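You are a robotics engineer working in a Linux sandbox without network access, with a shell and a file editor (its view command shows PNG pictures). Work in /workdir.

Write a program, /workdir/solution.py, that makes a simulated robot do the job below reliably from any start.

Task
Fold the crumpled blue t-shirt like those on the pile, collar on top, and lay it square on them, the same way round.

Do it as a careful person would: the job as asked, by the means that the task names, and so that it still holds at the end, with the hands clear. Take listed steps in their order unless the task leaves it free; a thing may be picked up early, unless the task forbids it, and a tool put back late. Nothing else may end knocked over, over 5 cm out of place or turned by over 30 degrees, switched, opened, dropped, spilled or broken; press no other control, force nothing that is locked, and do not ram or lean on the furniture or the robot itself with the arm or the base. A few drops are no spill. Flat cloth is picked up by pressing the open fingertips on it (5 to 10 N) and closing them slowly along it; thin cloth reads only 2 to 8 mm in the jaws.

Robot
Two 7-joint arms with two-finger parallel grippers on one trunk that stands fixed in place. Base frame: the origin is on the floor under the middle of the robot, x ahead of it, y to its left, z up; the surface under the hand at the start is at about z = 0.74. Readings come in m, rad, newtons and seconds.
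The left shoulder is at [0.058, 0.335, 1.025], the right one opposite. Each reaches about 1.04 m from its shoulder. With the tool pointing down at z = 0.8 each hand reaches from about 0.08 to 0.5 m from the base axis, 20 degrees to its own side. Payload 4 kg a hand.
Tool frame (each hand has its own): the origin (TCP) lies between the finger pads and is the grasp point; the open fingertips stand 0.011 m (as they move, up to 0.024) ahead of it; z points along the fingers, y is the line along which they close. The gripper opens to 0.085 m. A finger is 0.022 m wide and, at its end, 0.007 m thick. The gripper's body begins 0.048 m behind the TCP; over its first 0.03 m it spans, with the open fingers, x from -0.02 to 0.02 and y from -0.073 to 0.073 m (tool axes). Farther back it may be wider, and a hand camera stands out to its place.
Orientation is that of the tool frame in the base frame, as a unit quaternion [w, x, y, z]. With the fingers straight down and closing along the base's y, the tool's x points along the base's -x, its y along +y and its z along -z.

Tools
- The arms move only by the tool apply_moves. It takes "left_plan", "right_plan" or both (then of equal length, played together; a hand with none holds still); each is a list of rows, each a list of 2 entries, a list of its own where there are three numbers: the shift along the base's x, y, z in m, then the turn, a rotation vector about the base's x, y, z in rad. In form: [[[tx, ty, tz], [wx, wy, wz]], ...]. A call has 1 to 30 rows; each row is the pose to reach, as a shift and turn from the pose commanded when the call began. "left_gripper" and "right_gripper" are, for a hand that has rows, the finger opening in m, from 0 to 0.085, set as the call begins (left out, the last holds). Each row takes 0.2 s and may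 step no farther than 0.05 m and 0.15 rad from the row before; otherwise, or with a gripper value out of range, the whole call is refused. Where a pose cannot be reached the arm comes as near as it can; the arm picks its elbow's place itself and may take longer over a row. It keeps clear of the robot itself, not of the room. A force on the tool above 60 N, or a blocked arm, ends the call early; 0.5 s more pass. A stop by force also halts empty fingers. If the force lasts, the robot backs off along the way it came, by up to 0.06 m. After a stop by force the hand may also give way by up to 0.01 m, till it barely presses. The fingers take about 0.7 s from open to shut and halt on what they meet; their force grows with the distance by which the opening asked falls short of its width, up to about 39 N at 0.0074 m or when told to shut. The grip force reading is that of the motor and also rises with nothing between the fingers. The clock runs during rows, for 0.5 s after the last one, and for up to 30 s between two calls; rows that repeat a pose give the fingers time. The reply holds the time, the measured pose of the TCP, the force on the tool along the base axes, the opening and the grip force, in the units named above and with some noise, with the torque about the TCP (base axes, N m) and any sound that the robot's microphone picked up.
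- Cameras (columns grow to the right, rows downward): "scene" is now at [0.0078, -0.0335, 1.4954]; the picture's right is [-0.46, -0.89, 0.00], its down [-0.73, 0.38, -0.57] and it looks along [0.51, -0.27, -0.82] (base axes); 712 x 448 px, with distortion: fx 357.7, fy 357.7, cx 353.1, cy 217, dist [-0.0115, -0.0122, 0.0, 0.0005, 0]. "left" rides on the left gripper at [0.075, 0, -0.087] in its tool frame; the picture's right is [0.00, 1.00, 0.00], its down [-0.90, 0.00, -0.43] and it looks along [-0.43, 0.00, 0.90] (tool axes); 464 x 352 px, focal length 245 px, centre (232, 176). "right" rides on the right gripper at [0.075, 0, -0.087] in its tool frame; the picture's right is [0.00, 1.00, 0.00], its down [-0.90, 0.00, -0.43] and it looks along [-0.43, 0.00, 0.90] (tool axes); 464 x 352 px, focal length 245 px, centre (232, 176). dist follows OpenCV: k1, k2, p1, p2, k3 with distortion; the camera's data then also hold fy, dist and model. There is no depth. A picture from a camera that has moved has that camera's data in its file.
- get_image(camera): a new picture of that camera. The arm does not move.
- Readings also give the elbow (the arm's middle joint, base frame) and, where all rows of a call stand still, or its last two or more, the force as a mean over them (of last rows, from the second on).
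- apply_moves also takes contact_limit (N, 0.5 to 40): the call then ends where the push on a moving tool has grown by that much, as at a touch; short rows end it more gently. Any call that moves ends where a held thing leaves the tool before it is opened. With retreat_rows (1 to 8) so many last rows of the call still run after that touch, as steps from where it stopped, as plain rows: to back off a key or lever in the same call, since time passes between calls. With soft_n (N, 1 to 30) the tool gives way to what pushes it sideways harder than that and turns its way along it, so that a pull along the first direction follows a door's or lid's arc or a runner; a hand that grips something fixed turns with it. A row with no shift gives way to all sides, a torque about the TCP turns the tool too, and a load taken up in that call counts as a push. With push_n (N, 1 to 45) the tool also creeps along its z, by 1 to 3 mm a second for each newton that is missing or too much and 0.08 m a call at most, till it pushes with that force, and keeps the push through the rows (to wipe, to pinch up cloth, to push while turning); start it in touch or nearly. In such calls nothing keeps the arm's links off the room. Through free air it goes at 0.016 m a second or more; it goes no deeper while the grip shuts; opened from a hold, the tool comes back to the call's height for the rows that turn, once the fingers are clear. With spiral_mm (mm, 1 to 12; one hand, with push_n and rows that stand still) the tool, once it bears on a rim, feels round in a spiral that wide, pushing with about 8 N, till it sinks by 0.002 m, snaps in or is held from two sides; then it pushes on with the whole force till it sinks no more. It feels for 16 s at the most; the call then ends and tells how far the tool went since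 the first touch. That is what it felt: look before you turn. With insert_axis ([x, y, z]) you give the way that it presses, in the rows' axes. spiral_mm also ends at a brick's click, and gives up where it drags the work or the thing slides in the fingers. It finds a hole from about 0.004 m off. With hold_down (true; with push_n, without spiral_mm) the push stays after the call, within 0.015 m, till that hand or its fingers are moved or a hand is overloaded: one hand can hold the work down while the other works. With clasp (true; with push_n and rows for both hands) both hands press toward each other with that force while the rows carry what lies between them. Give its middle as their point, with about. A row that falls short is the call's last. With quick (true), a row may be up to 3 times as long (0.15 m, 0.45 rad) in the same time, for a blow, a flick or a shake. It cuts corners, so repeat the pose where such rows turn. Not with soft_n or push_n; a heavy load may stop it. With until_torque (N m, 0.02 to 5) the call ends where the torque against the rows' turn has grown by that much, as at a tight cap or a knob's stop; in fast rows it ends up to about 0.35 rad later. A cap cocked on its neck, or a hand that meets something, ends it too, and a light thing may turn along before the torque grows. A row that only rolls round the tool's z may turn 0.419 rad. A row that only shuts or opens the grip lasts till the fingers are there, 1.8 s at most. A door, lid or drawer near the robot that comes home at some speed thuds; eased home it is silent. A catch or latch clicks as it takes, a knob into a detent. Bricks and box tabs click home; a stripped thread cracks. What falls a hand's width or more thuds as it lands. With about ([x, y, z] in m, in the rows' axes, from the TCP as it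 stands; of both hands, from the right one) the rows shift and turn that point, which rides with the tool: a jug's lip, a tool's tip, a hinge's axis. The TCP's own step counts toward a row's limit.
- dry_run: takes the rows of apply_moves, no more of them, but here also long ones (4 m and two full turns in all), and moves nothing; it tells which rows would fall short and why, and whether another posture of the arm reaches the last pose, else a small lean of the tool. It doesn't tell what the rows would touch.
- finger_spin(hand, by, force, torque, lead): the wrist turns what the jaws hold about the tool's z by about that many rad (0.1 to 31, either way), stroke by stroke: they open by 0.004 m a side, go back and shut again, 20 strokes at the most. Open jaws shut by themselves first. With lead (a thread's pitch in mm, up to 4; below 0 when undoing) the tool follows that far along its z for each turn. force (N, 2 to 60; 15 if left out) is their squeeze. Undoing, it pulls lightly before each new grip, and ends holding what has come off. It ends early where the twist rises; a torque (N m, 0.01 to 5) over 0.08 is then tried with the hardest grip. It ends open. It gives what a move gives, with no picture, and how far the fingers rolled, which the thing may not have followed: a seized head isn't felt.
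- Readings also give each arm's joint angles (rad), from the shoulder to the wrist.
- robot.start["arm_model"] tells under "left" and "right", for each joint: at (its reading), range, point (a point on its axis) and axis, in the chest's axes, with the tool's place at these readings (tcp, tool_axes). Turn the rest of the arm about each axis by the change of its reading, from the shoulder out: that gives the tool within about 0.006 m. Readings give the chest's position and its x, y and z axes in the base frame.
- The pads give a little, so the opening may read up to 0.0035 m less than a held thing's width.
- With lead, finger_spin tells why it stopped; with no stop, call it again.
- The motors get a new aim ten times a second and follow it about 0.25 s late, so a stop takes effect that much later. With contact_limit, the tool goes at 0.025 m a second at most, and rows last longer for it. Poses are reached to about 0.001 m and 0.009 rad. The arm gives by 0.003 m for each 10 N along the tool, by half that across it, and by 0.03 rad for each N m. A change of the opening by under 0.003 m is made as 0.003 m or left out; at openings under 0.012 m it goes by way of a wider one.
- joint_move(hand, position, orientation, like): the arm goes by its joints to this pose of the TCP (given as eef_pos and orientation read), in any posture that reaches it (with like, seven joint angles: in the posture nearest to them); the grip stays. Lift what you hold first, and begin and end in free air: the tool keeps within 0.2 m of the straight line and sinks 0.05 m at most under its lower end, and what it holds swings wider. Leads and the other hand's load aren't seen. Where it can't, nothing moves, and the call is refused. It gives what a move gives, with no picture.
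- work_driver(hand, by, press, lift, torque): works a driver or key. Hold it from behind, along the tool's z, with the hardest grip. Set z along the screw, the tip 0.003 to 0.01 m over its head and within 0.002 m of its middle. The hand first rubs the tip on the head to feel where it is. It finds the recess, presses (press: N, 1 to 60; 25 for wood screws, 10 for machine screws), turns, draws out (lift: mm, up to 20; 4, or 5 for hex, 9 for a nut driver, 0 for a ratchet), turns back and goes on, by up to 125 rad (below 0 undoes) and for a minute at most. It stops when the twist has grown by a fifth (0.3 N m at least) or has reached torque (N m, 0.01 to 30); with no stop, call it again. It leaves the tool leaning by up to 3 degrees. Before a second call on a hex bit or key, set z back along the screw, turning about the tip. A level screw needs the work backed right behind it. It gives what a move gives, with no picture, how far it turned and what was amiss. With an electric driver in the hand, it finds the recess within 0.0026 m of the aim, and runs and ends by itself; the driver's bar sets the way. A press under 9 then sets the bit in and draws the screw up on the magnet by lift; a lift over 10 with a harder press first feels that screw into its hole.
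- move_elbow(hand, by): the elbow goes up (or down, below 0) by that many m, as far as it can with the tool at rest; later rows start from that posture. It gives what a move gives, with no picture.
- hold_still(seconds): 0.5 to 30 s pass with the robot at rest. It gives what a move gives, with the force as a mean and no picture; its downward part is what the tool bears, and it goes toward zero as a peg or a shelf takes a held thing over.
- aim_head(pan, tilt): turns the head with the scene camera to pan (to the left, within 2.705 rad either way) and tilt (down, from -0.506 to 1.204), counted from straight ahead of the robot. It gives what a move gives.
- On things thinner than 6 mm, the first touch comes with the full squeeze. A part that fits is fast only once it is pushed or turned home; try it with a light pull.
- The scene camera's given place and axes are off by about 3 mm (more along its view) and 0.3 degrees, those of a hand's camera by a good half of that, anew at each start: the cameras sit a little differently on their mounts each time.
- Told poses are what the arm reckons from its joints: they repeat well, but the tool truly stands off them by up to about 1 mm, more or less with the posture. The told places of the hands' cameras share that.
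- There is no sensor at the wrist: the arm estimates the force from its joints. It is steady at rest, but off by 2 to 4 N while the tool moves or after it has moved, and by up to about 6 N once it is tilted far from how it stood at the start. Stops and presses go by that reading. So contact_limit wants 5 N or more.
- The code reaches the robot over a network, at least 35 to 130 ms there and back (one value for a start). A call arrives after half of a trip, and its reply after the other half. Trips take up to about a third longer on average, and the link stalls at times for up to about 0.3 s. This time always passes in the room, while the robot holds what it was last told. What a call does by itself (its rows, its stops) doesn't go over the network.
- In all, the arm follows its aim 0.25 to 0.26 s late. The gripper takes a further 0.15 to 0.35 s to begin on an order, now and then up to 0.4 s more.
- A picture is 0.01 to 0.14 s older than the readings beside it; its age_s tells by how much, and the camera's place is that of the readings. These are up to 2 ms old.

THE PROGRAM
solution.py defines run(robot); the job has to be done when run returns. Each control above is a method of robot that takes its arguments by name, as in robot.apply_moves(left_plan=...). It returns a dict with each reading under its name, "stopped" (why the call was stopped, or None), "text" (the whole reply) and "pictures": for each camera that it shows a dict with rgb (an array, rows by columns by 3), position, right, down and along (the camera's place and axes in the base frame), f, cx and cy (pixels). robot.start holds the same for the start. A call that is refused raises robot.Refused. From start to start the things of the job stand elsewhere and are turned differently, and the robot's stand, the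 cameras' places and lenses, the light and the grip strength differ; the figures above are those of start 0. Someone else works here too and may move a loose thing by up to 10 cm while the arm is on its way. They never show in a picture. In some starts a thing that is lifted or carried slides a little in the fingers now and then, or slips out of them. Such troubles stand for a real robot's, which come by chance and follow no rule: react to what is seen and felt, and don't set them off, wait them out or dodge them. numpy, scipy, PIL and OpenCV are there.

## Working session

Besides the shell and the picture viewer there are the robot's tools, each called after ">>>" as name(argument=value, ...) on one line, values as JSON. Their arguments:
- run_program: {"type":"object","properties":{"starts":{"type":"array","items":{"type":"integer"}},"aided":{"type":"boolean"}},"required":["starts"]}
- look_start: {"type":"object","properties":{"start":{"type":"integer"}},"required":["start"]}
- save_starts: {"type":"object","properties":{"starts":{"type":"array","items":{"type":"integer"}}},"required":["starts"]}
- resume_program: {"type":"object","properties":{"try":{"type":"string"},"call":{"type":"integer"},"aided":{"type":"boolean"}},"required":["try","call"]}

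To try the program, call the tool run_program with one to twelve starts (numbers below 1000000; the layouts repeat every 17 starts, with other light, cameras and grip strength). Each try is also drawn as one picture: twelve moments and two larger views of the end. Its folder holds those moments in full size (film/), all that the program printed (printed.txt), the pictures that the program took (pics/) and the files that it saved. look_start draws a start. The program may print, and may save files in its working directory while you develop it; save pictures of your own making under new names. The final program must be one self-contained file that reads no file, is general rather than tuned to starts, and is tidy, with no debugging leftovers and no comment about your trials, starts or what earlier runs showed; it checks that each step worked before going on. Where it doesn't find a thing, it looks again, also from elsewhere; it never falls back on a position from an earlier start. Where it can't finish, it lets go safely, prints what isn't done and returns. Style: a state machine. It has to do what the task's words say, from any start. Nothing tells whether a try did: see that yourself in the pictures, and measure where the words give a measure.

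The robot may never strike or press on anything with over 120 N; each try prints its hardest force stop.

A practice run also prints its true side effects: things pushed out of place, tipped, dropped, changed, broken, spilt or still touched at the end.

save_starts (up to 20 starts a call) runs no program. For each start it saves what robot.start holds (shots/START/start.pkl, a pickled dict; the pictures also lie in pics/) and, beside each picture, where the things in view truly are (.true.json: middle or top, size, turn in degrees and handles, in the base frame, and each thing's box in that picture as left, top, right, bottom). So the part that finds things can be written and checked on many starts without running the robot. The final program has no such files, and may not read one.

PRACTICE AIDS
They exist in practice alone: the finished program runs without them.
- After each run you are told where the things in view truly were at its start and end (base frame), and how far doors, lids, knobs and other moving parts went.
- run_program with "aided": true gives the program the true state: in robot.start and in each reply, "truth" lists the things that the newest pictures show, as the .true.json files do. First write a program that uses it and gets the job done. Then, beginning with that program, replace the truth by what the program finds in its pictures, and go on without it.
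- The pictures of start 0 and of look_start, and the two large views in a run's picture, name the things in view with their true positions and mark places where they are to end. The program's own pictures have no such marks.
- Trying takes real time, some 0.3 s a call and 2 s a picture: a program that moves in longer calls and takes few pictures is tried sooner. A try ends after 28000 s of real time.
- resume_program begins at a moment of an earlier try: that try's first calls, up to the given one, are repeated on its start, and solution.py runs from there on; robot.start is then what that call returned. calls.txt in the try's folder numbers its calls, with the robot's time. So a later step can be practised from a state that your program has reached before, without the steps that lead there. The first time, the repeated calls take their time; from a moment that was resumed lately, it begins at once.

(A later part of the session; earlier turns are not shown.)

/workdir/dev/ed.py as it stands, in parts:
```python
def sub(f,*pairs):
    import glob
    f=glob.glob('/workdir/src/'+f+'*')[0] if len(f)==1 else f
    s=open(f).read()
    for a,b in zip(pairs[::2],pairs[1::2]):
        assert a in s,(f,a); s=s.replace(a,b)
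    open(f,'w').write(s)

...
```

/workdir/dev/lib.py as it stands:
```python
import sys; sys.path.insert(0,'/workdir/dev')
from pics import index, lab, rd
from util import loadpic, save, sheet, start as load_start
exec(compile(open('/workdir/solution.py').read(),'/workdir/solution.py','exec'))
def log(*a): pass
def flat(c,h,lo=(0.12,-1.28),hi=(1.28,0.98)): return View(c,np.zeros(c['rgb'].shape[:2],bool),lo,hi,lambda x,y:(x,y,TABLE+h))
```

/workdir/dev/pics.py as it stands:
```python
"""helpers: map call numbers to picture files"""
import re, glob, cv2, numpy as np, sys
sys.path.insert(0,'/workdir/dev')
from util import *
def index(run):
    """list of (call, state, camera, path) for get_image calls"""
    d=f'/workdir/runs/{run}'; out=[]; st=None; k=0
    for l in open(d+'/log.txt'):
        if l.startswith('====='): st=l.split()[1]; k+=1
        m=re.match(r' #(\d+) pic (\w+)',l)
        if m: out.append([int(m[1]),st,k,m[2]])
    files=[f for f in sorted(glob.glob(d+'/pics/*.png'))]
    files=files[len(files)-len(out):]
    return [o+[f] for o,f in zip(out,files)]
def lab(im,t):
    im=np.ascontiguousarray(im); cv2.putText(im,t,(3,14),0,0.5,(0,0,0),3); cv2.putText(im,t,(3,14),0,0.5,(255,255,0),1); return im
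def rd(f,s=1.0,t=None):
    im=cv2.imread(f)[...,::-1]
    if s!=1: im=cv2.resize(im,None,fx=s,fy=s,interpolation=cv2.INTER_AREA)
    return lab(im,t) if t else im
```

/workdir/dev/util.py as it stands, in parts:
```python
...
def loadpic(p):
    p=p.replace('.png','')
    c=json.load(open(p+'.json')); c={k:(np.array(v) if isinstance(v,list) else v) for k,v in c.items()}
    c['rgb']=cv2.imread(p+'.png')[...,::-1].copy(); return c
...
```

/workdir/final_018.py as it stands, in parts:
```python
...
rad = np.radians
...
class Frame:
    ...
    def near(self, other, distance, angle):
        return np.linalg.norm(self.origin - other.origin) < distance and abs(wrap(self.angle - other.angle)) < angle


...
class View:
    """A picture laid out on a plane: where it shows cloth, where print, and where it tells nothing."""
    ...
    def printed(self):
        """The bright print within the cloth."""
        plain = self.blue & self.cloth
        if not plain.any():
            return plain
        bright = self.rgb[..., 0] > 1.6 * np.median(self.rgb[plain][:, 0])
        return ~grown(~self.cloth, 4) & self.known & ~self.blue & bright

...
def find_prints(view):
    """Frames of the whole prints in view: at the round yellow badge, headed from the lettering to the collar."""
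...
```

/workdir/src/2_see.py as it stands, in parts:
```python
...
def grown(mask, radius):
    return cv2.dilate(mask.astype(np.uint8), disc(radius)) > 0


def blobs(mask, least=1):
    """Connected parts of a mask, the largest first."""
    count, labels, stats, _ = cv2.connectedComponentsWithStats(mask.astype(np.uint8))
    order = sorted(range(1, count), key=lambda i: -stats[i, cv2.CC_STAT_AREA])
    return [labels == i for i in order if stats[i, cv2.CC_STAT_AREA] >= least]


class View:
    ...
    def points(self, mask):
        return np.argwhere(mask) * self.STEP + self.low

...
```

```bash
cd /workdir && python dev/judge.py 018 85 86 87 90 91 94 97 98 101 104
```

```text
start85 left -149 -142 -138 | right  140  147  148 | near -182 -179 -177 | far 188 | width 289 len 367 | ext [-149.  148.] skew 1.8 -1.5
start86 left -154 -147 -144 | right  141  143  145 | near -173 -167 -164 | far 191 | width 289 len 358 | ext [-154.  145.] skew 1.6 -0.7
start87 left -153 -148 -141 | right  135  144  145 | near -169 -167 -164 | far 183 | width 289 len 350 | ext [-153.  145.] skew 1.1 1.9
start90 left -150 -147 -145 | right  134  139  140 | near -173 -172 -164 | far 189 | width 286 len 361 | ext [-151.  140.] skew 0.2 0.7
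start91 left -156 -146 -140 | right  142  144  145 | near -170 -167 -161 | far 192 | width 290 len 359 | ext [-156.  145.] skew 2.8 -0.4
start94 left -151 -146 -145 | right  141  142  143 | near -170 -167 -161 | far 192 | width 289 len 359 | ext [-151.  143.] skew -0.9 0.0
start97 left -151 -143 -141 | right  142  147  148 | near -181 -172 -170 | far 176 | width 290 len 348 | ext [-152.  148.] skew 1.5 -0.8
start98 left -151 -146 -144 | right  138  142  143 | near -179 -173 -166 | far 187 | width 287 len 360 | ext [-151.  143.] skew -0.7 -1.0
start101 left -149 -143 -142 | right  132  135  137 | near -188 -180 -166 | far 187 | width 279 len 367 | ext [-150.  137.] skew 0.1 -0.2
start104 left -152 -145 -141 | right  136  139  140 | near -169 -169 -165 | far 192 | width 284 len 361 | ext [-154.  140.] skew 0.2 0.4
```

View /tmp/s.png

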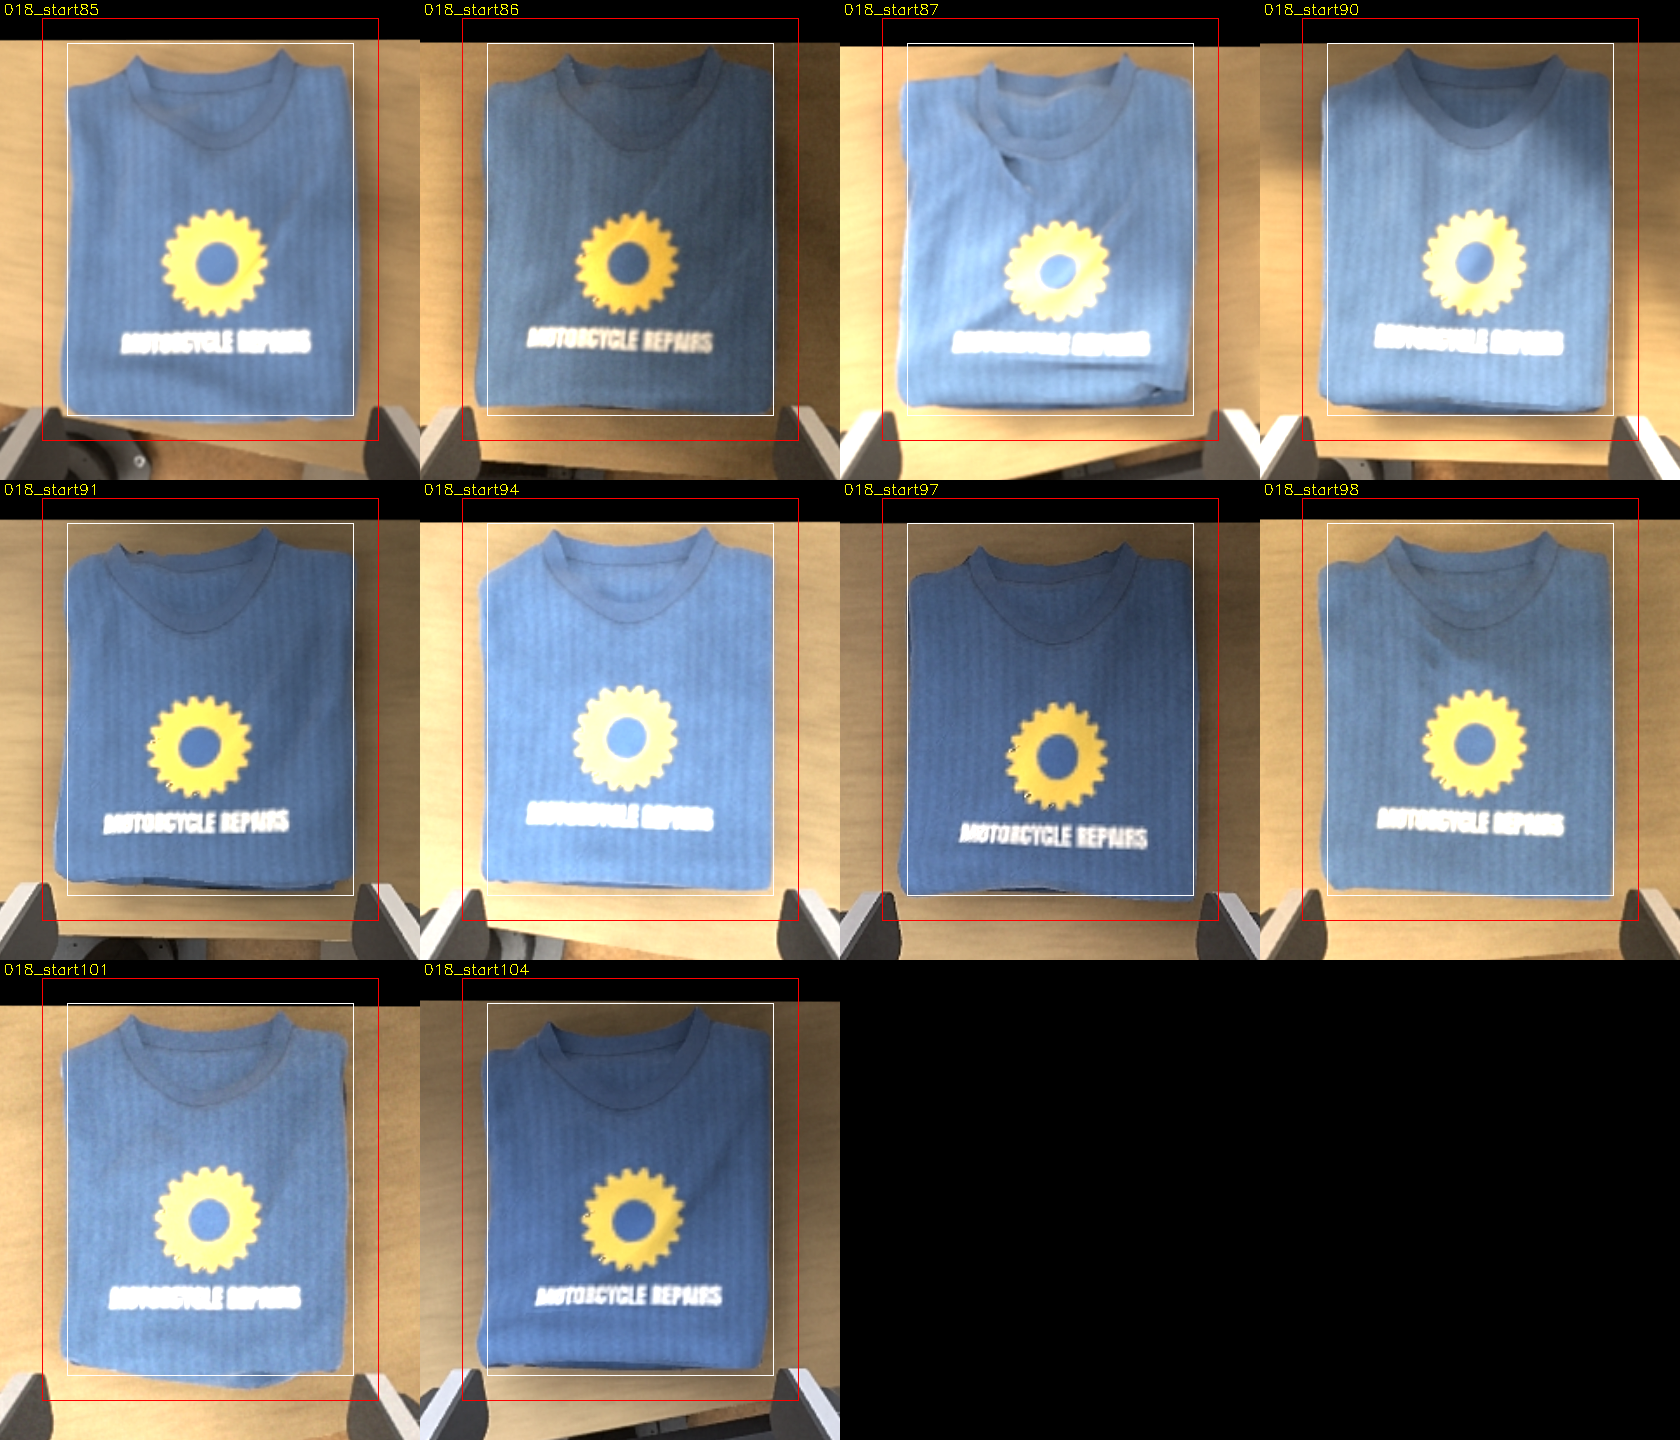

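```bash
cd /workdir && ls src dev && cat dev/t_print.py && grep -n "def find_print" -A75 src/*.py | cut -c1-170 | head -150
```

```text
dev:
allhalf.py
att.py
build.py
cr.py
draw.py
e1.py
e2.py
e3.py
ed.py
fin.py
half.py
held.py
hooks.py
judge.py
kin.py
lib.py
lib0.py
mock.py
mock0.py
mock17.sh
mock_end.py
mockall.sh
pics.py
pleat.py
pn.py
ps.py
seq.py
sp.py
st.py
t1.py
t2.py
t_chk.py
t_print.py
tp.py
unused.py
util.py
vs.py
x1.py
x2.py

src:
1_head.py
2_see.py
3_move.py
4_bench.py
5_unfold.py
6_fold.py
7_stack.py
import sys,glob; sys.path.insert(0,'/workdir/dev'); exec(open('/workdir/dev/lib.py').read())
cv2.setNumThreads(1)
O={}; exec(open('/workdir/final_018.py').read(),O)
F=[]
for d in sorted(glob.glob('runs/01[4-8]_start*')):
    C=[l.split() for l in open(d+'/calls.txt')]; G=[i for i,c in enumerate(C) if c[3]=='get_image']
    P=sorted(glob.glob(d+'/pics/*.png'),key=lambda f:int(f.split('/')[-1].split('_')[0]))[3:]
    S=[f for i,f in zip(G,P) if 'scene' in f and C[i-1][3]=='joint_move']; H=[f for i,f in zip(G,P) if 'right' in f and C[i-1][3]=='hold_still']
    F+=P[:1]+S[-3:]+H[:2]+H[2:][-1:]
F+=sorted(glob.glob('shots/10??/pics/000_scene.png'))
for f in F[int(sys.argv[1])::2]:
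    c=loadpic(f); a=(c,np.zeros(c['rgb'].shape[:2],bool),(0.15,-1.1),(1.05,0.6),lambda x,y:(x,y,0.765))
    v=View(*a); N=find_prints(v); v.__class__=O['View']; M=O['find_prints'](v)
    s=lambda B:[(b.origin.round(3).tolist(),round(np.degrees(b.angle),1)) for b in B]
    same=len(N)==len(M) and all(any(n.near(m,0.002,rad(1.5)) for m in M) for n in N)
    print('same' if same else 'DIFF',f,*(() if same else ('old',s(M),'new',s(N))),len(N))
src/2_see.py:146:def find_prints(view):
src/2_see.py-147-    """Frames of the whole prints in view: at the ring-shaped badge, headed from the lettering to the collar."""
src/2_see.py-148-    printed = view.printed()
src/2_see.py-149-    found = []
src/2_see.py-150-    for part in blobs(printed & ~view.blue, 0.003 / view.STEP ** 2):
src/2_see.py-151-        badge = view.points(part)
src/2_see.py-152-        spread = np.sqrt(np.linalg.eigvalsh(np.cov(badge.T)))
src/2_see.py-153-        letters = view.points(printed & ~grown(part, 5)) - badge.mean(0)
src/2_see.py-154-        letters = letters[np.linalg.norm(letters, axis=1) < 5 * spread[1]]
src/2_see.py-155-        ring = spread[0] > 0.7 * spread[1] and np.linalg.norm(badge - badge.mean(0), axis=1).min() > view.STEP
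src/2_see.py-156-        if ring and len(letters) > 0.1 * len(badge):
src/2_see.py-157-            across = np.linalg.eigh(np.cov(letters.T))[1][:, 0]
src/2_see.py-158-            found.append(Frame(badge.mean(0), heading(-across * np.sign(across @ letters.mean(0)))))
src/2_see.py-159-    return found
src/2_see.py-160-
src/2_see.py-161-
src/2_see.py-162-def outline_distance_map(step=0.002, low=(-0.8, -0.45), cells=800):
src/2_see.py-163-    """A function that gives how far points lie inside the flat shirt's outline."""
src/2_see.py-164-    inside = np.zeros((cells, cells), np.uint8)
src/2_see.py-165-    cv2.fillPoly(inside, [np.round((OUTLINE - low)[:, ::-1] / step).astype(np.int32)], 1)
src/2_see.py-166-    depth = step * (cv2.distanceTransform(inside, cv2.DIST_L2, 5) - cv2.distanceTransform(1 - inside, cv2.DIST_L2, 5))
src/2_see.py-167-    return lambda points: map_coordinates(depth, np.moveaxis((points - low) / step, -1, 0), order=1, mode="nearest")
src/2_see.py-168-
src/2_see.py-169-
src/2_see.py-170-depth_in_shirt = outline_distance_map()
src/2_see.py-171-
src/2_see.py-172-
src/2_see.py-173-class Shirt(Frame):
src/2_see.py-174-    """The shirt lying flat, about the middle of its hem."""
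src/2_see.py-175-
src/2_see.py-176-    def depth(self, points):
src/2_see.py-177-        return depth_in_shirt(self.into(points))
src/2_see.py-178-
src/2_see.py-179-    def fitted(self, edge):
src/2_see.py-180-        """The same shirt, shifted and turned to follow most of an outline."""
src/2_see.py-181-        def moved(change):
src/2_see.py-182-            return Shirt(self.origin + change[:2], self.angle + change[2])
src/2_see.py-183-
src/2_see.py-184-        best = np.zeros(3)
src/2_see.py-185-        for scale in (0.015, 0.005):
src/2_see.py-186-            best = least_squares(lambda change: np.r_[moved(change).depth(edge), 0.05 * change], best,
src/2_see.py-187-                                 loss="cauchy", f_scale=scale, x_scale=0.02).x
src/2_see.py-188-        return moved(best)
src/2_see.py-189-
src/2_see.py-190-    def agreement(self, edge):
src/2_see.py-191-        """The length of outline that follows the shirt's."""
src/2_see.py-192-        return View.STEP * np.count_nonzero(np.abs(self.depth(edge)) < 0.012)
src/2_see.py-193-
src/2_see.py-194-
src/2_see.py-195-def find_shirt(view, angles):
src/2_see.py-196-    """Lay the shirt's outline on the cloth, headed near one of these angles."""
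src/2_see.py-197-    coarse, reach = 4, 48
src/2_see.py-198-    step, middle = coarse * view.STEP, np.array([0, LENGTH / 2])
src/2_see.py-199-
src/2_see.py-200-    def shrunk(image):
src/2_see.py-201-        small = cv2.blur(image.astype(np.float32), (coarse + 1,) * 2)[::coarse, ::coarse]
src/2_see.py-202-        return np.pad(small, 2 * reach)
src/2_see.py-203-
src/2_see.py-204-    cloth, signed = shrunk(view.cloth & view.known), shrunk((2.0 * view.cloth - 1) * view.known)
src/2_see.py-205-    cells = np.mgrid[-reach:reach + 1, -reach:reach + 1].reshape(2, -1).T * step
src/2_see.py-206-    best, most = None, -np.inf
src/2_see.py-207-    for angle in angles:
src/2_see.py-208-        shirt = Shirt(Frame([0, 0], angle).out(-middle), angle)
src/2_see.py-209-        depth = shirt.depth(cells).reshape(2 * reach + 1, -1)
src/2_see.py-210-        border = (depth / 0.015 * np.exp(-np.abs(depth) / 0.015)).astype(np.float32)
src/2_see.py-211-        score = (cv2.matchTemplate(signed, border, cv2.TM_CCORR)
src/2_see.py-212-                 + 0.3 * cv2.matchTemplate(cloth, (depth > 0).astype(np.float32), cv2.TM_CCORR))
src/2_see.py-213-        if score.max() > most:
src/2_see.py-214-            at = view.low + step * (np.array(np.unravel_index(score.argmax(), score.shape)) - reach)
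src/2_see.py-215-            best, most = Shirt(at + shirt.origin, angle), score.max()
src/2_see.py-216-    return best.fitted(view.edge())
src/2_see.py-217-
src/2_see.py-218-
src/2_see.py-219-def find_corner(view, expected, outward):
src/2_see.py-220-    """The cloth's outermost point near where a corner should be, or None."""
src/2_see.py-221-    points = view.points(view.cloth & view.known)
```

```bash
cd /workdir && sed -n 1,145p src/2_see.py; diff src_v7/2_see.py src/2_see.py; grep -n "find_prints" src/*.py
```

```text
# ---------------------------------------------------------------- seeing

BLUE, BLUISH = 0.10, 0.0                # blueness within the cloth, and at its very edge


def project(camera, points):
    """Pixel columns and rows of points; far outside the picture for those that it cannot show."""
    d = np.asarray(points, float) - camera["position"]
    depth = np.maximum(d @ camera["along"], 1e-3)
    x, y = d @ camera["right"] / depth, d @ camera["down"] / depth
    if camera.get("dist") is not None:
        k1, k2, p1, p2, k3 = camera["dist"]
        x, y = np.clip(x, -20, 20), np.clip(y, -20, 20)
        r2 = np.minimum(x * x + y * y, 2.5)
        gain = 1 + k1 * r2 + k2 * r2 ** 2 + k3 * r2 ** 3
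        x, y = (x * gain + 2 * p1 * x * y + p2 * (r2 + 2 * x * x),
                y * gain + 2 * p2 * x * y + p1 * (r2 + 2 * y * y))
    return np.stack([camera["f"] * x + camera["cx"], camera.get("fy", camera["f"]) * y + camera["cy"]], -1)


def blueness(rgb):
    smooth = cv2.GaussianBlur(rgb.astype(np.float32), (0, 0), 0.7)
    red, blue = smooth[..., 0], smooth[..., 2]
    return (blue - red) / (blue + red + 10)


def draw_ball(mask, camera, centre, radius):
    sight = centre - camera["position"]
    if sight @ camera["along"] > max(1.5 * radius, 0.45 * np.linalg.norm(sight)):
        across = unit(np.cross(sight, camera["down"]))
        rim = direction(rad(np.arange(0, 360, 30))).T @ [across, unit(np.cross(sight, across))]
        draw_hull(mask, camera, centre + radius * rim)


def draw_hull(mask, camera, points):
    cv2.fillConvexPoly(mask, cv2.convexHull(np.round(project(camera, points)).astype(np.int32)), 1)


def disc(radius):
    return cv2.getStructuringElement(cv2.MORPH_ELLIPSE, (2 * radius + 1,) * 2)


def grown(mask, radius):
    return cv2.dilate(mask.astype(np.uint8), disc(radius)) > 0


def blobs(mask, least=1):
    """Connected parts of a mask, the largest first."""
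    count, labels, stats, _ = cv2.connectedComponentsWithStats(mask.astype(np.uint8))
    order = sorted(range(1, count), key=lambda i: -stats[i, cv2.CC_STAT_AREA])
    return [labels == i for i in order if stats[i, cv2.CC_STAT_AREA] >= least]


class View:
    """A picture laid out on a plane: where it shows cloth, where print, and where it tells nothing."""

    STEP = 0.0025

    def __init__(self, camera, hidden, low, high, place):
        self.low = np.array(low, float)
        a, b = np.meshgrid(*(np.arange(*span, self.STEP) for span in zip(low, high)), indexing="ij")
        pixels = project(camera, np.stack(np.broadcast_arrays(*place(a, b)), -1)).astype(np.float32)
        self.rgb = cv2.remap(camera["rgb"], pixels, None, cv2.INTER_LINEAR)
        self.known = cv2.remap((~hidden).astype(np.float32), pixels, None, cv2.INTER_LINEAR) > 0.99
        blue = cv2.medianBlur(cv2.remap(blueness(camera["rgb"]), pixels, None, cv2.INTER_LINEAR), 3)
        self.pale = (blue <= BLUE) & self.known
        self.blue = grown((blue > BLUE) & self.known, 2) & (blue > BLUISH) & self.known
        self.cloth = ~grown(~binary_fill_holes(grown(self.blue, 2)), 2)

    def keep_largest(self):
        parts = blobs(self.cloth, 200)
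        self.cloth = parts[0] if parts else np.zeros_like(self.cloth)
        return self

    def leave_out(self, frame):
        """Forget all that lies ahead of a frame."""
        beyond = self.polygon(frame.out([[-2, 0], [2, 0], [2, 2], [-2, 2]]))
        self.known[beyond] = self.cloth[beyond] = False

    def points(self, mask):
        return np.argwhere(mask) * self.STEP + self.low

    def area(self, mask):
        return np.count_nonzero(mask) * self.STEP ** 2

    def polygon(self, corners):
        cells = (np.asarray(corners) - self.low)[:, ::-1] / self.STEP
        mask = np.zeros(self.cloth.shape, np.uint8)
        return cv2.fillPoly(mask, [np.round(cells * 8).astype(np.int32)], 1, shift=3) > 0

    def edge(self):
        """Points of the cloth's outline, without those where something hides it."""
        return self.points(self.cloth & grown(~self.cloth, 1) & ~grown(~self.known, 2))

    def differs(self, other):
        changed = (self.cloth != other.cloth) & (self.blue != other.blue) & self.known & other.known
        return self.area(~grown(~changed, 3)) > 0.001

    def printed(self):
        """The bright print within the cloth."""
        plain = self.blue & self.cloth
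        if not plain.any():
            return plain
        bright = self.rgb[..., 0] > min(1.6 * np.median(self.rgb[plain][:, 0]), 205)
        return ~grown(~self.cloth, 4) & self.pale & bright

    def shows_print(self):
        log('print area', self.area(self.printed()) * 1e4)  #dbg
        return self.area(self.printed() & ~self.blue) > 0.0002

    def pleated(self, box):
        """Whether sharp shading crosses the plain cloth in a box; along it, as the knit's ribs run, it counts half."""
        light = np.log(cv2.GaussianBlur(self.rgb.astype(np.float32).sum(2), (0, 0), 0.8) + 10)
        slope, red = np.stack(np.gradient(light), -1), self.rgb[..., 0]
        plain = self.polygon(box.corners()) & ~grown((red > 1.35 * cv2.medianBlur(red, 25)) | ~self.blue, 3)
        return self.area(plain & (np.hypot(slope @ box.ahead, 0.5 * slope @ box.right) > 0.045)) > 0.0004


def find_table(view):
    """Near, far, right and left edge of the table top: the strongest straight borders round the cloth."""
    light = np.log(cv2.GaussianBlur(view.rgb.astype(np.float32), (0, 0), 1.2) + 10)
    usable = ~grown(view.cloth | ~view.known, 5)
    steps = [np.minimum(np.abs(np.gradient(light, axis=i)).sum(2), 0.12) * usable for i in (0, 1)]
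    depth, width = (round(size / view.STEP) for size in TABLE_SIZE)
    across, along = np.cumsum(steps[0], 1), np.cumsum(steps[1], 0)
    across, along = across[:, width:] - across[:, :-width], along[depth:] - along[:-depth]
    score = across[depth:] + across[:-depth] + along[:, width:] + along[:, :-width]
    total = cv2.integral(view.cloth.astype(np.uint8))[:-1, :-1]
    covered = total[depth:, width:] - total[:-depth, width:] - total[depth:, :-width] + total[:-depth, :-width]
    score[covered < 0.9 * covered.max()] = 0
    near, right = view.low + view.STEP * np.array(np.unravel_index(score.argmax(), score.shape))
    return near, near + TABLE_SIZE[0], right, right + TABLE_SIZE[1]


def fit_box(edge, guess, tolerance=0.004):
    """The rectangle that most of an outline follows."""
    def misfit(p):
        return np.r_[Box(p[:2], p[2], p[3:]).beyond(edge), 0.05 * (p[3:] - guess.size)]

    p = np.r_[guess.origin, guess.angle, guess.size]
    for scale in (3 * tolerance, tolerance):
        p = least_squares(misfit, p, loss="cauchy", f_scale=scale, x_scale=[1, 1, 5, 1, 1]).x
    return Box(p[:2], p[2], p[3:])


65a66
>         self.pale = (blue <= BLUE) & self.known
103,104c104,105
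<         bright = self.rgb[..., 0] > 1.6 * np.median(self.rgb[plain][:, 0])
<         return ~grown(~self.cloth, 4) & self.known & ~self.blue & bright
---
>         bright = self.rgb[..., 0] > min(1.6 * np.median(self.rgb[plain][:, 0]), 205)
>         return ~grown(~self.cloth, 4) & self.pale & bright
108c109
<         return self.area(self.printed()) > 0.0002
---
>         return self.area(self.printed() & ~self.blue) > 0.0002
146c147
<     """Frames of the whole prints in view: at the round yellow badge, headed from the lettering to the collar."""
---
>     """Frames of the whole prints in view: at the ring-shaped badge, headed from the lettering to the collar."""
148d148
<     yellow = printed & (view.rgb[..., 1] > 1.25 * view.rgb[..., 2]) & (view.rgb[..., 0] > 1.4 * view.rgb[..., 2])
150c150
<     for part in blobs(yellow, 0.003 / view.STEP ** 2):
---
>     for part in blobs(printed & ~view.blue, 0.003 / view.STEP ** 2):
155c155,156
<         if spread[0] > 0.7 * spread[1] and len(letters) > 0.1 * len(badge):
---
>         ring = spread[0] > 0.7 * spread[1] and np.linalg.norm(badge - badge.mean(0), axis=1).min() > view.STEP
>         if ring and len(letters) > 0.1 * len(badge):
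src/2_see.py:146:def find_prints(view):
src/4_bench.py:41:            if find_prints(self.flat(*picture, self.pile_height)):
src/4_bench.py:51:        badges = find_prints(self.flat(camera, hidden, self.pile_height))
src/4_bench.py:145:    for badge in find_prints(view):
```

```bash
cd /workdir && cat > dev/t_pv.py <<'E'
import sys,glob; sys.path.insert(0,'/workdir/dev'); exec(open('/workdir/dev/lib.py').read())
O={}; exec(open('/workdir/final_018.py').read(),O)
rows=[]
for f in sys.argv[1:]:
    c=loadpic(f); a=(c,np.zeros(c['rgb'].shape[:2],bool),(0.15,-1.1),(1.05,0.6),lambda x,y:(x,y,0.765))
    v=View(*a); N=find_prints(v); pr=v.printed(); v.__class__=O['View']; M=O['find_prints'](v)
    print(f,[b.origin.round(3) for b in M],[b.origin.round(3) for b in N])
    for m in M:
        if any(n.near(m,0.002,rad(1.5)) for n in N): continue
        i,j=np.round((m.origin-v.low)/v.STEP).astype(int); s=np.s_[max(i-50,0):i+50,max(j-50,0):j+50]
        g=lambda k:np.dstack([k[s].astype(np.uint8)*255]*3)
        rows.append(np.vstack([cv2.resize(np.clip(x,0,255).astype(np.uint8),(260,260),interpolation=0) for x in (v.rgb[s],g(pr),g(pr&~v.blue))]))
cv2.imwrite('/tmp/s.png',np.hstack(rows)[...,::-1])
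E
python dev/t_pv.py runs/014_start20/pics/154_scene.png runs/014_start20/pics/164_scene.png runs/014_start30/pics/006_scene.png runs/015_start37/pics/226_scene.png runs/018_start90/pics/073_scene.png
```

```text
runs/014_start20/pics/154_scene.png [array([ 0.725, -0.367])] []
runs/014_start20/pics/164_scene.png [array([ 0.721, -0.457])] [array([ 0.711, -0.451])]
runs/014_start30/pics/006_scene.png [array([ 0.627, -0.607])] []
runs/015_start37/pics/226_scene.png [array([ 0.722, -0.26 ])] []
runs/018_start90/pics/073_scene.png [array([ 0.469, -0.868])] []
```

View /tmp/s.png

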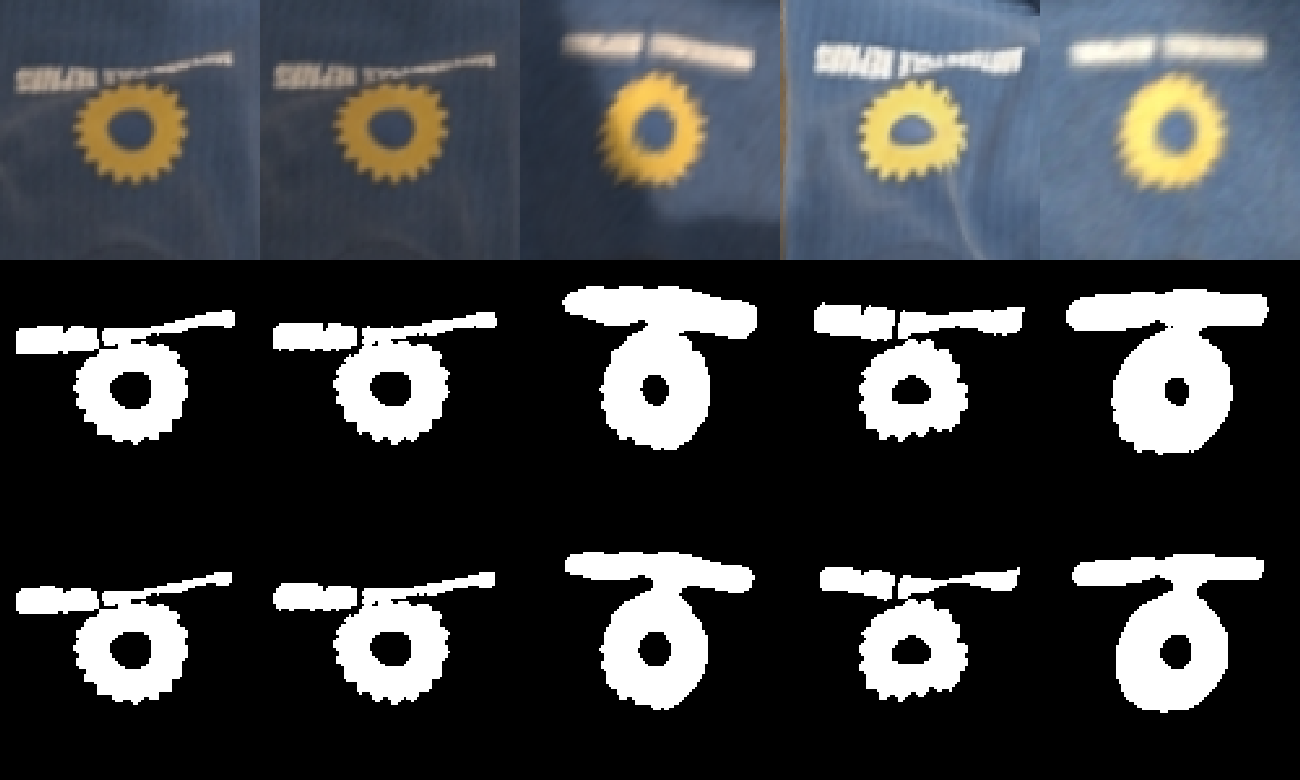

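```bash
cd /workdir && python - <<'E'
exec(open('dev/ed.py').read())
sub('2','''    found = []
    for part in blobs(printed & ~view.blue, 0.003 / view.STEP ** 2):
        badge = view.points(part)
''','''    ink = printed & ~view.blue
    broad = grown(~grown(~binary_fill_holes(ink), 12), 13)
    found = []
    for part in blobs(ink & broad, 0.003 / view.STEP ** 2):
        badge = view.points(part)
''')
E
python dev/build.py final; python dev/t_print.py 0 > /tmp/a0.txt; python dev/t_print.py 1 > /tmp/a1.txt; cat /tmp/a0.txt /tmp/a1.txt | grep -c same;  cat /tmp/a0.txt /tmp/a1.txt | grep DIFF | cut -c1-220; sed -n 30,75p src/4_bench.py; sed -n 135,165p src/4_bench.py
```

```text
1318 lines
377
DIFF runs/014_start27/pics/199_scene.png old [([0.754, -0.192], np.float64(-138.4)), ([0.594, -0.669], np.float64(2.8))] new [([0.753, -0.19], np.float64(-138.2)), ([0.594, -0.669], np.float64(2.7))] 2
DIFF runs/015_start45/pics/127_scene.png old [([0.531, -0.308], np.float64(2.4)), ([0.574, 0.083], np.float64(-92.3))] new [([0.53, -0.306], np.float64(2.4)), ([0.572, 0.08], np.float64(-92.2))] 2
DIFF runs/015_start49/pics/151_scene.png old [([0.601, -0.267], np.float64(-0.1))] new [([0.583, 0.123], np.float64(-90.1)), ([0.601, -0.266], np.float64(-0.5))] 2
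DIFF runs/015_start49/pics/221_scene.png old [([0.602, -0.268], np.float64(-0.1))] new [([0.601, -0.266], np.float64(-0.2))] 1
DIFF runs/016_start57/pics/185_scene.png old [([0.457, -0.202], np.float64(-0.2)), ([0.541, 0.18], np.float64(-93.0))] new [([0.457, -0.202], np.float64(-0.1)), ([0.539, 0.179], np.float64(-92.8))] 2
DIFF runs/016_start57/pics/239_scene.png old [([0.455, -0.298], np.float64(-1.2))] new [([0.453, -0.297], np.float64(-1.3))] 1
DIFF runs/016_start57/pics/015_right.png old [([0.454, -0.315], np.float64(-0.9))] new [([0.452, -0.314], np.float64(-1.5))] 1
DIFF runs/016_start58/pics/154_right.png old [([0.579, -0.333], np.float64(-6.7))] new [([0.574, -0.33], np.float64(-6.7))] 1
DIFF runs/016_start59/pics/290_scene.png old [([0.518, -0.707], np.float64(-7.9))] new [([0.518, -0.706], np.float64(-8.3)), ([0.588, 0.009], np.float64(48.4))] 2
DIFF runs/016_start59/pics/302_scene.png old [([0.518, -0.707], np.float64(-7.9))] new [([0.517, -0.706], np.float64(-8.2)), ([0.588, 0.008], np.float64(47.2))] 2
DIFF runs/016_start63/pics/279_scene.png old [([0.531, -0.399], np.float64(-1.8)), ([0.616, 0.029], np.float64(-136.8))] new [([0.613, 0.031], np.float64(-136.7)), ([0.531, -0.398], np.float64(-2.0))] 2
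DIFF runs/017_start75/pics/077_scene.png old [([0.573, -0.668], np.float64(-1.0))] new [([0.571, -0.667], np.float64(-1.1))] 1
DIFF runs/017_start75/pics/137_scene.png old [([0.606, -0.702], np.float64(1.2))] new [([0.604, -0.703], np.float64(2.6))] 1
DIFF runs/017_start75/pics/015_right.png old [([0.57, -0.667], np.float64(-1.1))] new [([0.568, -0.666], np.float64(-1.1))] 1
DIFF runs/017_start80/pics/168_scene.png old [] new [([0.546, -0.44], np.float64(-8.5))] 1
DIFF runs/018_start86/pics/132_right.png old [([0.425, -0.254], np.float64(2.3))] new [([0.424, -0.252], np.float64(2.2))] 1
DIFF runs/018_start87/pics/571_scene.png old [([0.4, -0.225], np.float64(-11.0))] new [([0.399, -0.224], np.float64(-11.0))] 1
DIFF runs/018_start87/pics/623_scene.png old [([0.418, -0.243], np.float64(-13.0))] new [([0.416, -0.241], np.float64(-12.9))] 1
DIFF runs/018_start95/pics/693_scene.png old [([0.604, -0.336], np.float64(-11.1))] new [([0.599, -0.325], np.float64(-0.6)), ([0.562, 0.06], np.float64(-91.6))] 2
DIFF runs/018_start95/pics/746_scene.png old [([0.606, -0.673], np.float64(1.0))] new [([0.606, -0.671], np.float64(0.7)), ([0.719, -0.008], np.float64(140.0))] 2
DIFF runs/018_start99/pics/783_scene.png old [([0.573, -0.565], np.float64(-9.9))] new [([0.573, -0.564], np.float64(-10.0)), ([0.563, 0.027], np.float64(-89.6))] 2
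DIFF shots/1011/pics/000_scene.png old [([0.534, -0.735], np.float64(-6.1))] new [([0.532, -0.733], np.float64(-6.6))] 1
DIFF shots/1017/pics/000_scene.png old [([0.561, -0.567], np.float64(-7.3))] new [([0.56, -0.565], np.float64(-7.5))] 1
DIFF runs/014_start30/pics/006_scene.png old [([0.627, -0.607], np.float64(-5.0))] new [([0.625, -0.604], np.float64(-5.6))] 1
DIFF runs/014_start33/pics/163_scene.png old [([0.473, -0.499], np.float64(-11.3))] new [([0.472, -0.497], np.float64(-9.7))] 1
DIFF runs/015_start35/pics/160_scene.png old [([0.419, -0.389], np.float64(3.5)), ([0.662, 0.293], np.float64(137.6))] new [([0.419, -0.388], np.float64(3.4)), ([0.659, 0.289], np.float64(142.2))] 2
DIFF runs/015_start43/pics/113_scene.png old [([0.47, -0.296], np.float64(9.8))] new [([0.467, -0.294], np.float64(10.0))] 1
DIFF runs/015_start49/pics/171_scene.png old [([0.601, -0.267], np.float64(-0.2))] new [([0.582, 0.123], np.float64(-90.3)), ([0.601, -0.266], np.float64(-0.7))] 2
DIFF runs/016_start57/pics/219_scene.png old [([0.504, -0.217], np.float64(3.5))] new [([0.503, -0.214], np.float64(5.0))] 1
DIFF runs/016_start57/pics/011_right.png old [([0.455, -0.31], np.float64(-1.0))] new [([0.453, -0.309], np.float64(-1.2))] 1
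DIFF runs/016_start57/pics/217_right.png old [([0.479, -0.198], np.float64(0.1))] new [([0.478, -0.196], np.float64(1.0))] 1
DIFF runs/016_start59/pics/296_scene.png old [([0.518, -0.707], np.float64(-7.9))] new [([0.517, -0.706], np.float64(-8.2)), ([0.588, 0.009], np.float64(47.3))] 2
DIFF runs/017_start75/pics/006_scene.png old [([0.573, -0.668], np.float64(-1.0))] new [([0.571, -0.667], np.float64(-0.8))] 1
DIFF runs/018_start87/pics/615_right.png old [([0.415, -0.151], np.float64(-13.5))] new [([0.413, -0.149], np.float64(-13.4))] 1
DIFF runs/018_start95/pics/699_scene.png old [([0.606, -0.673], np.float64(1.0))] new [([0.606, -0.671], np.float64(0.7)), ([0.561, 0.058], np.float64(-92.0))] 2
DIFF runs/018_start99/pics/777_scene.png old [([0.577, -0.374], np.float64(-11.6))] new [([0.576, -0.373], np.float64(-11.8)), ([0.563, 0.028], np.float64(-89.5))] 2
        mask = hidden.astype(np.uint8)
        corners = np.array([[*c, TABLE + z] for c in self.pile.corners(0.015) for z in (0, self.pile_height + 0.005)])
        ahead = (corners - camera["position"]) @ camera["along"] > 0.03
        if ahead.sum() > 2:
            draw_hull(mask, camera, corners[ahead])
        return camera, mask > 0

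    def survey(self):
        for pan, tilt in ((-0.15, 0.93), (-0.6, 0.93), (0.4, 0.93), (0, 0.7)):
            self.arms.call("aim_head", pan=pan, tilt=tilt)
            picture = self.picture()
            if find_prints(self.flat(*picture, self.pile_height)):
                break
        else:
            raise Setback("no pile in sight")
        near, far, right, left = find_table(self.flat(*picture, 0))
        self.pan = 0.6 * float(heading([near + far, right + left + 0.3]))
        self.arms.call("aim_head", pan=self.pan, tilt=0.93)
        camera, hidden = self.picture()
        table = find_table(self.flat(camera, hidden, 0))
        self.arms.wall = table[2]
        badges = find_prints(self.flat(camera, hidden, self.pile_height))
        if not badges:
            raise Setback("no pile in sight")
        seen = np.r_[badges[0].origin, TABLE + self.pile_height] - camera["position"]
        self.measure_pile(badges[0], np.sign((right + left) / 2 - badges[0].origin[1]))
        measured = np.r_[self.badge.origin, TABLE + self.pile_height] - camera["position"]
        self.correction = Rotation.from_rotvec(np.cross(unit(seen), unit(measured)))
        camera.update({key: self.correction.apply(camera[key]) for key in ("right", "down", "along")})
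        self.near, self.far, self.right, self.left = table = find_table(self.flat(camera, hidden, 0))
        log('SURVEY', table, 'badge', self.badge, 'pile', self.pile, self.pile_height, np.degrees(self.correction.as_rotvec()))  #dbg

    def from_above(self, hand, frame, aside=0.0):
        """A picture by a hand's camera, straight down on a place."""
        pose = self.arms.at(hand, frame.out([0, -0.125]) + [0, aside], 0.35, bearing=frame.angle, lean=rad(25))
        self.arms.move({hand: [pose]}, BRISK, opening=WIDE)
        self.arms.call("hold_still", seconds=0.5)
        return self.picture(hand)

    def measure_pile(self, guess, inward):
        """Two close looks give the badge's place and height, which also true up the scene camera."""
        hand = nearer_hand(guess.origin)
        pictures, sights = [], []
        for aside in (0.0, 0.2, 0.12, 0.28):
            picture = self.from_above(hand, guess, inward * aside)
            badge = nearest_print(self.flat(*picture, self.pile_height), guess)
        view = View(*self.without_pile(*picture), (above, place[1] - 0.2), (0.6, place[1] + 0.2),
                    lambda z, y: (place[0], y, TABLE + z)).keep_largest()
        return view.points(view.cloth)[:, 0]


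def nearer_hand(place):
    return "left" if place[1] > 0 else "right"


def nearest_print(view, expected):
    for badge in find_prints(view):
        whole = view.known[view.polygon(Box(badge.out([0, -0.025]), badge.angle, (0.18, 0.16)).corners())].all()
        if whole and badge.near(expected, 0.14, 0.7):
            return badge
    return None
```

```bash
cd /workdir && cat /tmp/a0.txt /tmp/a1.txt | grep -E "shots|/00[0-9]_scene" | awk '{print $NF}' | sort | uniq -c; sed -n 1,29p src/4_bench.py; sed -n 75,134p src/4_bench.py; grep -n -i "badge\|yellow" dev/mock.py | cut -c1-200; cat dev/mock17.sh
```

```text
      4 0
     76 1
# ---------------------------------------------------------------- the workplace

class LookAgain(Setback):
    """Nothing is spoilt yet: the step can begin anew."""


class Bench:
    """What is known of the table and the pile, and views of the shirt on it."""

    def __init__(self, arms):
        self.arms = arms
        self.pan, self.correction = 0.0, Rotation.identity()
        self.near, self.far, self.right, self.left = 0.2, 1.25, -1.25, 0.9
        self.pile, self.badge, self.home, self.pile_height = None, None, None, 0.03

    def flat(self, camera, hidden, height):
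        return View(camera, hidden, (self.near - 0.08, self.right - 0.03), (self.far + 0.03, self.left + 0.08),
                    lambda x, y: (x, y, TABLE + height))

    def picture(self, name="scene"):
        """A camera's picture and the pixels that the arms hide in it."""
        camera = dict(self.arms.picture(name))
        for key in ("position", "right", "down", "along"):
            camera[key] = np.array(camera[key], float)
            if name == "scene" and key != "position":
                camera[key] = self.correction.apply(camera[key])
        return camera, self.arms.silhouette(camera)

    def without_pile(self, camera, hidden):
            badge = nearest_print(self.flat(*picture, self.pile_height), guess)
            show('close', self.flat(*picture, self.pile_height))  #dbg
            if badge:
                pictures.append(picture)
                sights.append(np.r_[badge.origin, TABLE + self.pile_height])
            if len(sights) == 2:
                break
        self.arms.park()
        if len(sights) < 2:
            raise Setback("the pile does not show from close by")
        place = nearest_to_lines([camera["position"] for camera, _ in pictures], sights)
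        view = self.flat(*pictures[0], place[2] - TABLE)
        badge = nearest_print(view, guess)
        if badge is None or np.linalg.norm(badge.origin - place[:2]) > 0.004 or not 0.01 < place[2] - TABLE < 0.1:
            raise Setback("the looks at the pile disagree")
        self.pile_height, self.badge = place[2] - TABLE, badge
        outline = Box(badge.out([0, 0.02]), badge.angle, (1.2 * HEM[0], LENGTH / 2))
        edge = self.flat(*pictures[0], self.pile_height - 0.01).edge()
        self.pile = fit_box(edge[np.abs(outline.beyond(edge)) < 0.03], outline)
        self.home = self.pile
        show('pile', self.flat(*pictures[0], self.pile_height - 0.01), [self.pile])  #dbg

    def follow_pile(self, picture):
        """Notice if the pile has moved; tell whether its print shows."""
        badge = nearest_print(self.flat(*picture, self.pile_height), self.badge)
        if badge and not badge.near(self.badge, 0.005, rad(1.5)):
            log('PILE MOVED', self.badge, badge)  #dbg
            self.move_pile(badge)
        return badge is not None

    def move_pile(self, badge):
        self.pile = Box(badge.out(self.badge.into(self.pile.origin)),
                        self.pile.angle + badge.angle - self.badge.angle, self.pile.size)
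        self.badge = badge

    def look(self, height=0.003):
        """The shirt as it lies on the table; where it does not show, the head looks to either side."""
        for aside in (0.4, -0.4, 0.0):
            picture = self.picture()
            self.follow_pile(picture)
            view = self.flat(*self.without_pile(*picture), height)
            if len(view.keep_largest().edge()) > 40:
                return view
            self.arms.call("aim_head", pan=self.pan + aside, tilt=0.93)
        raise Setback("the shirt is not in sight")

    def glance(self, camera="scene", height=0.003):
        """What a camera shows of the shirt past the arms."""
        return self.flat(*self.without_pile(*self.picture(camera)), height)

    def free_span(self):
        """The right and left end of the table's free part."""
        return self.pile.corners()[:, 1].max(), self.left

    def hanging_place(self):
        right, left = self.free_span()
        return np.array([0.54, min(max(0.0, right + 0.3), left - 0.26)])

    def hanging(self, picture, place, above=-0.05):
        """The heights over the table at which a picture shows cloth over a place."""
77:        def badge(f,z): poly(f.origin+0.05*direction(np.arange(0,6.28,.3)).T,z,(220,190,60)); poly(Box(f.out([0,-.08]),f.angle,(.18,.02)).corners(),z,(220,220,220))
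80:        poly(Box([s.x0+.35,s.yl-.6],0,(1.2,.7)).corners(),0,(170,140,90)); poly(s.pile.corners(),0.03,blue); badge(Frame(s.pile.out([0,-.031]),s.pile.angle),0.039+0.024*job.stacked)
91:        elif st in('fetch_pile','take_crease'): sh=Shirt(job.fold.out([0,-0.322]),job.fold.angle); shirt(sh,0.006,np.array([-.3,.3,.322])); badge(Frame(sh.out([0,.46]),sh.angle),0.006)
cd /workdir; python dev/build.py dev >/dev/null; (python dev/mock.py "$1" $(seq 0 8) > /tmp/a.txt 2>&1 & M=2 python dev/mock.py "$1" $(seq 9 16) > /tmp/b.txt 2>&1; wait); cat /tmp/a.txt /tmp/b.txt | cut -c1-200
```

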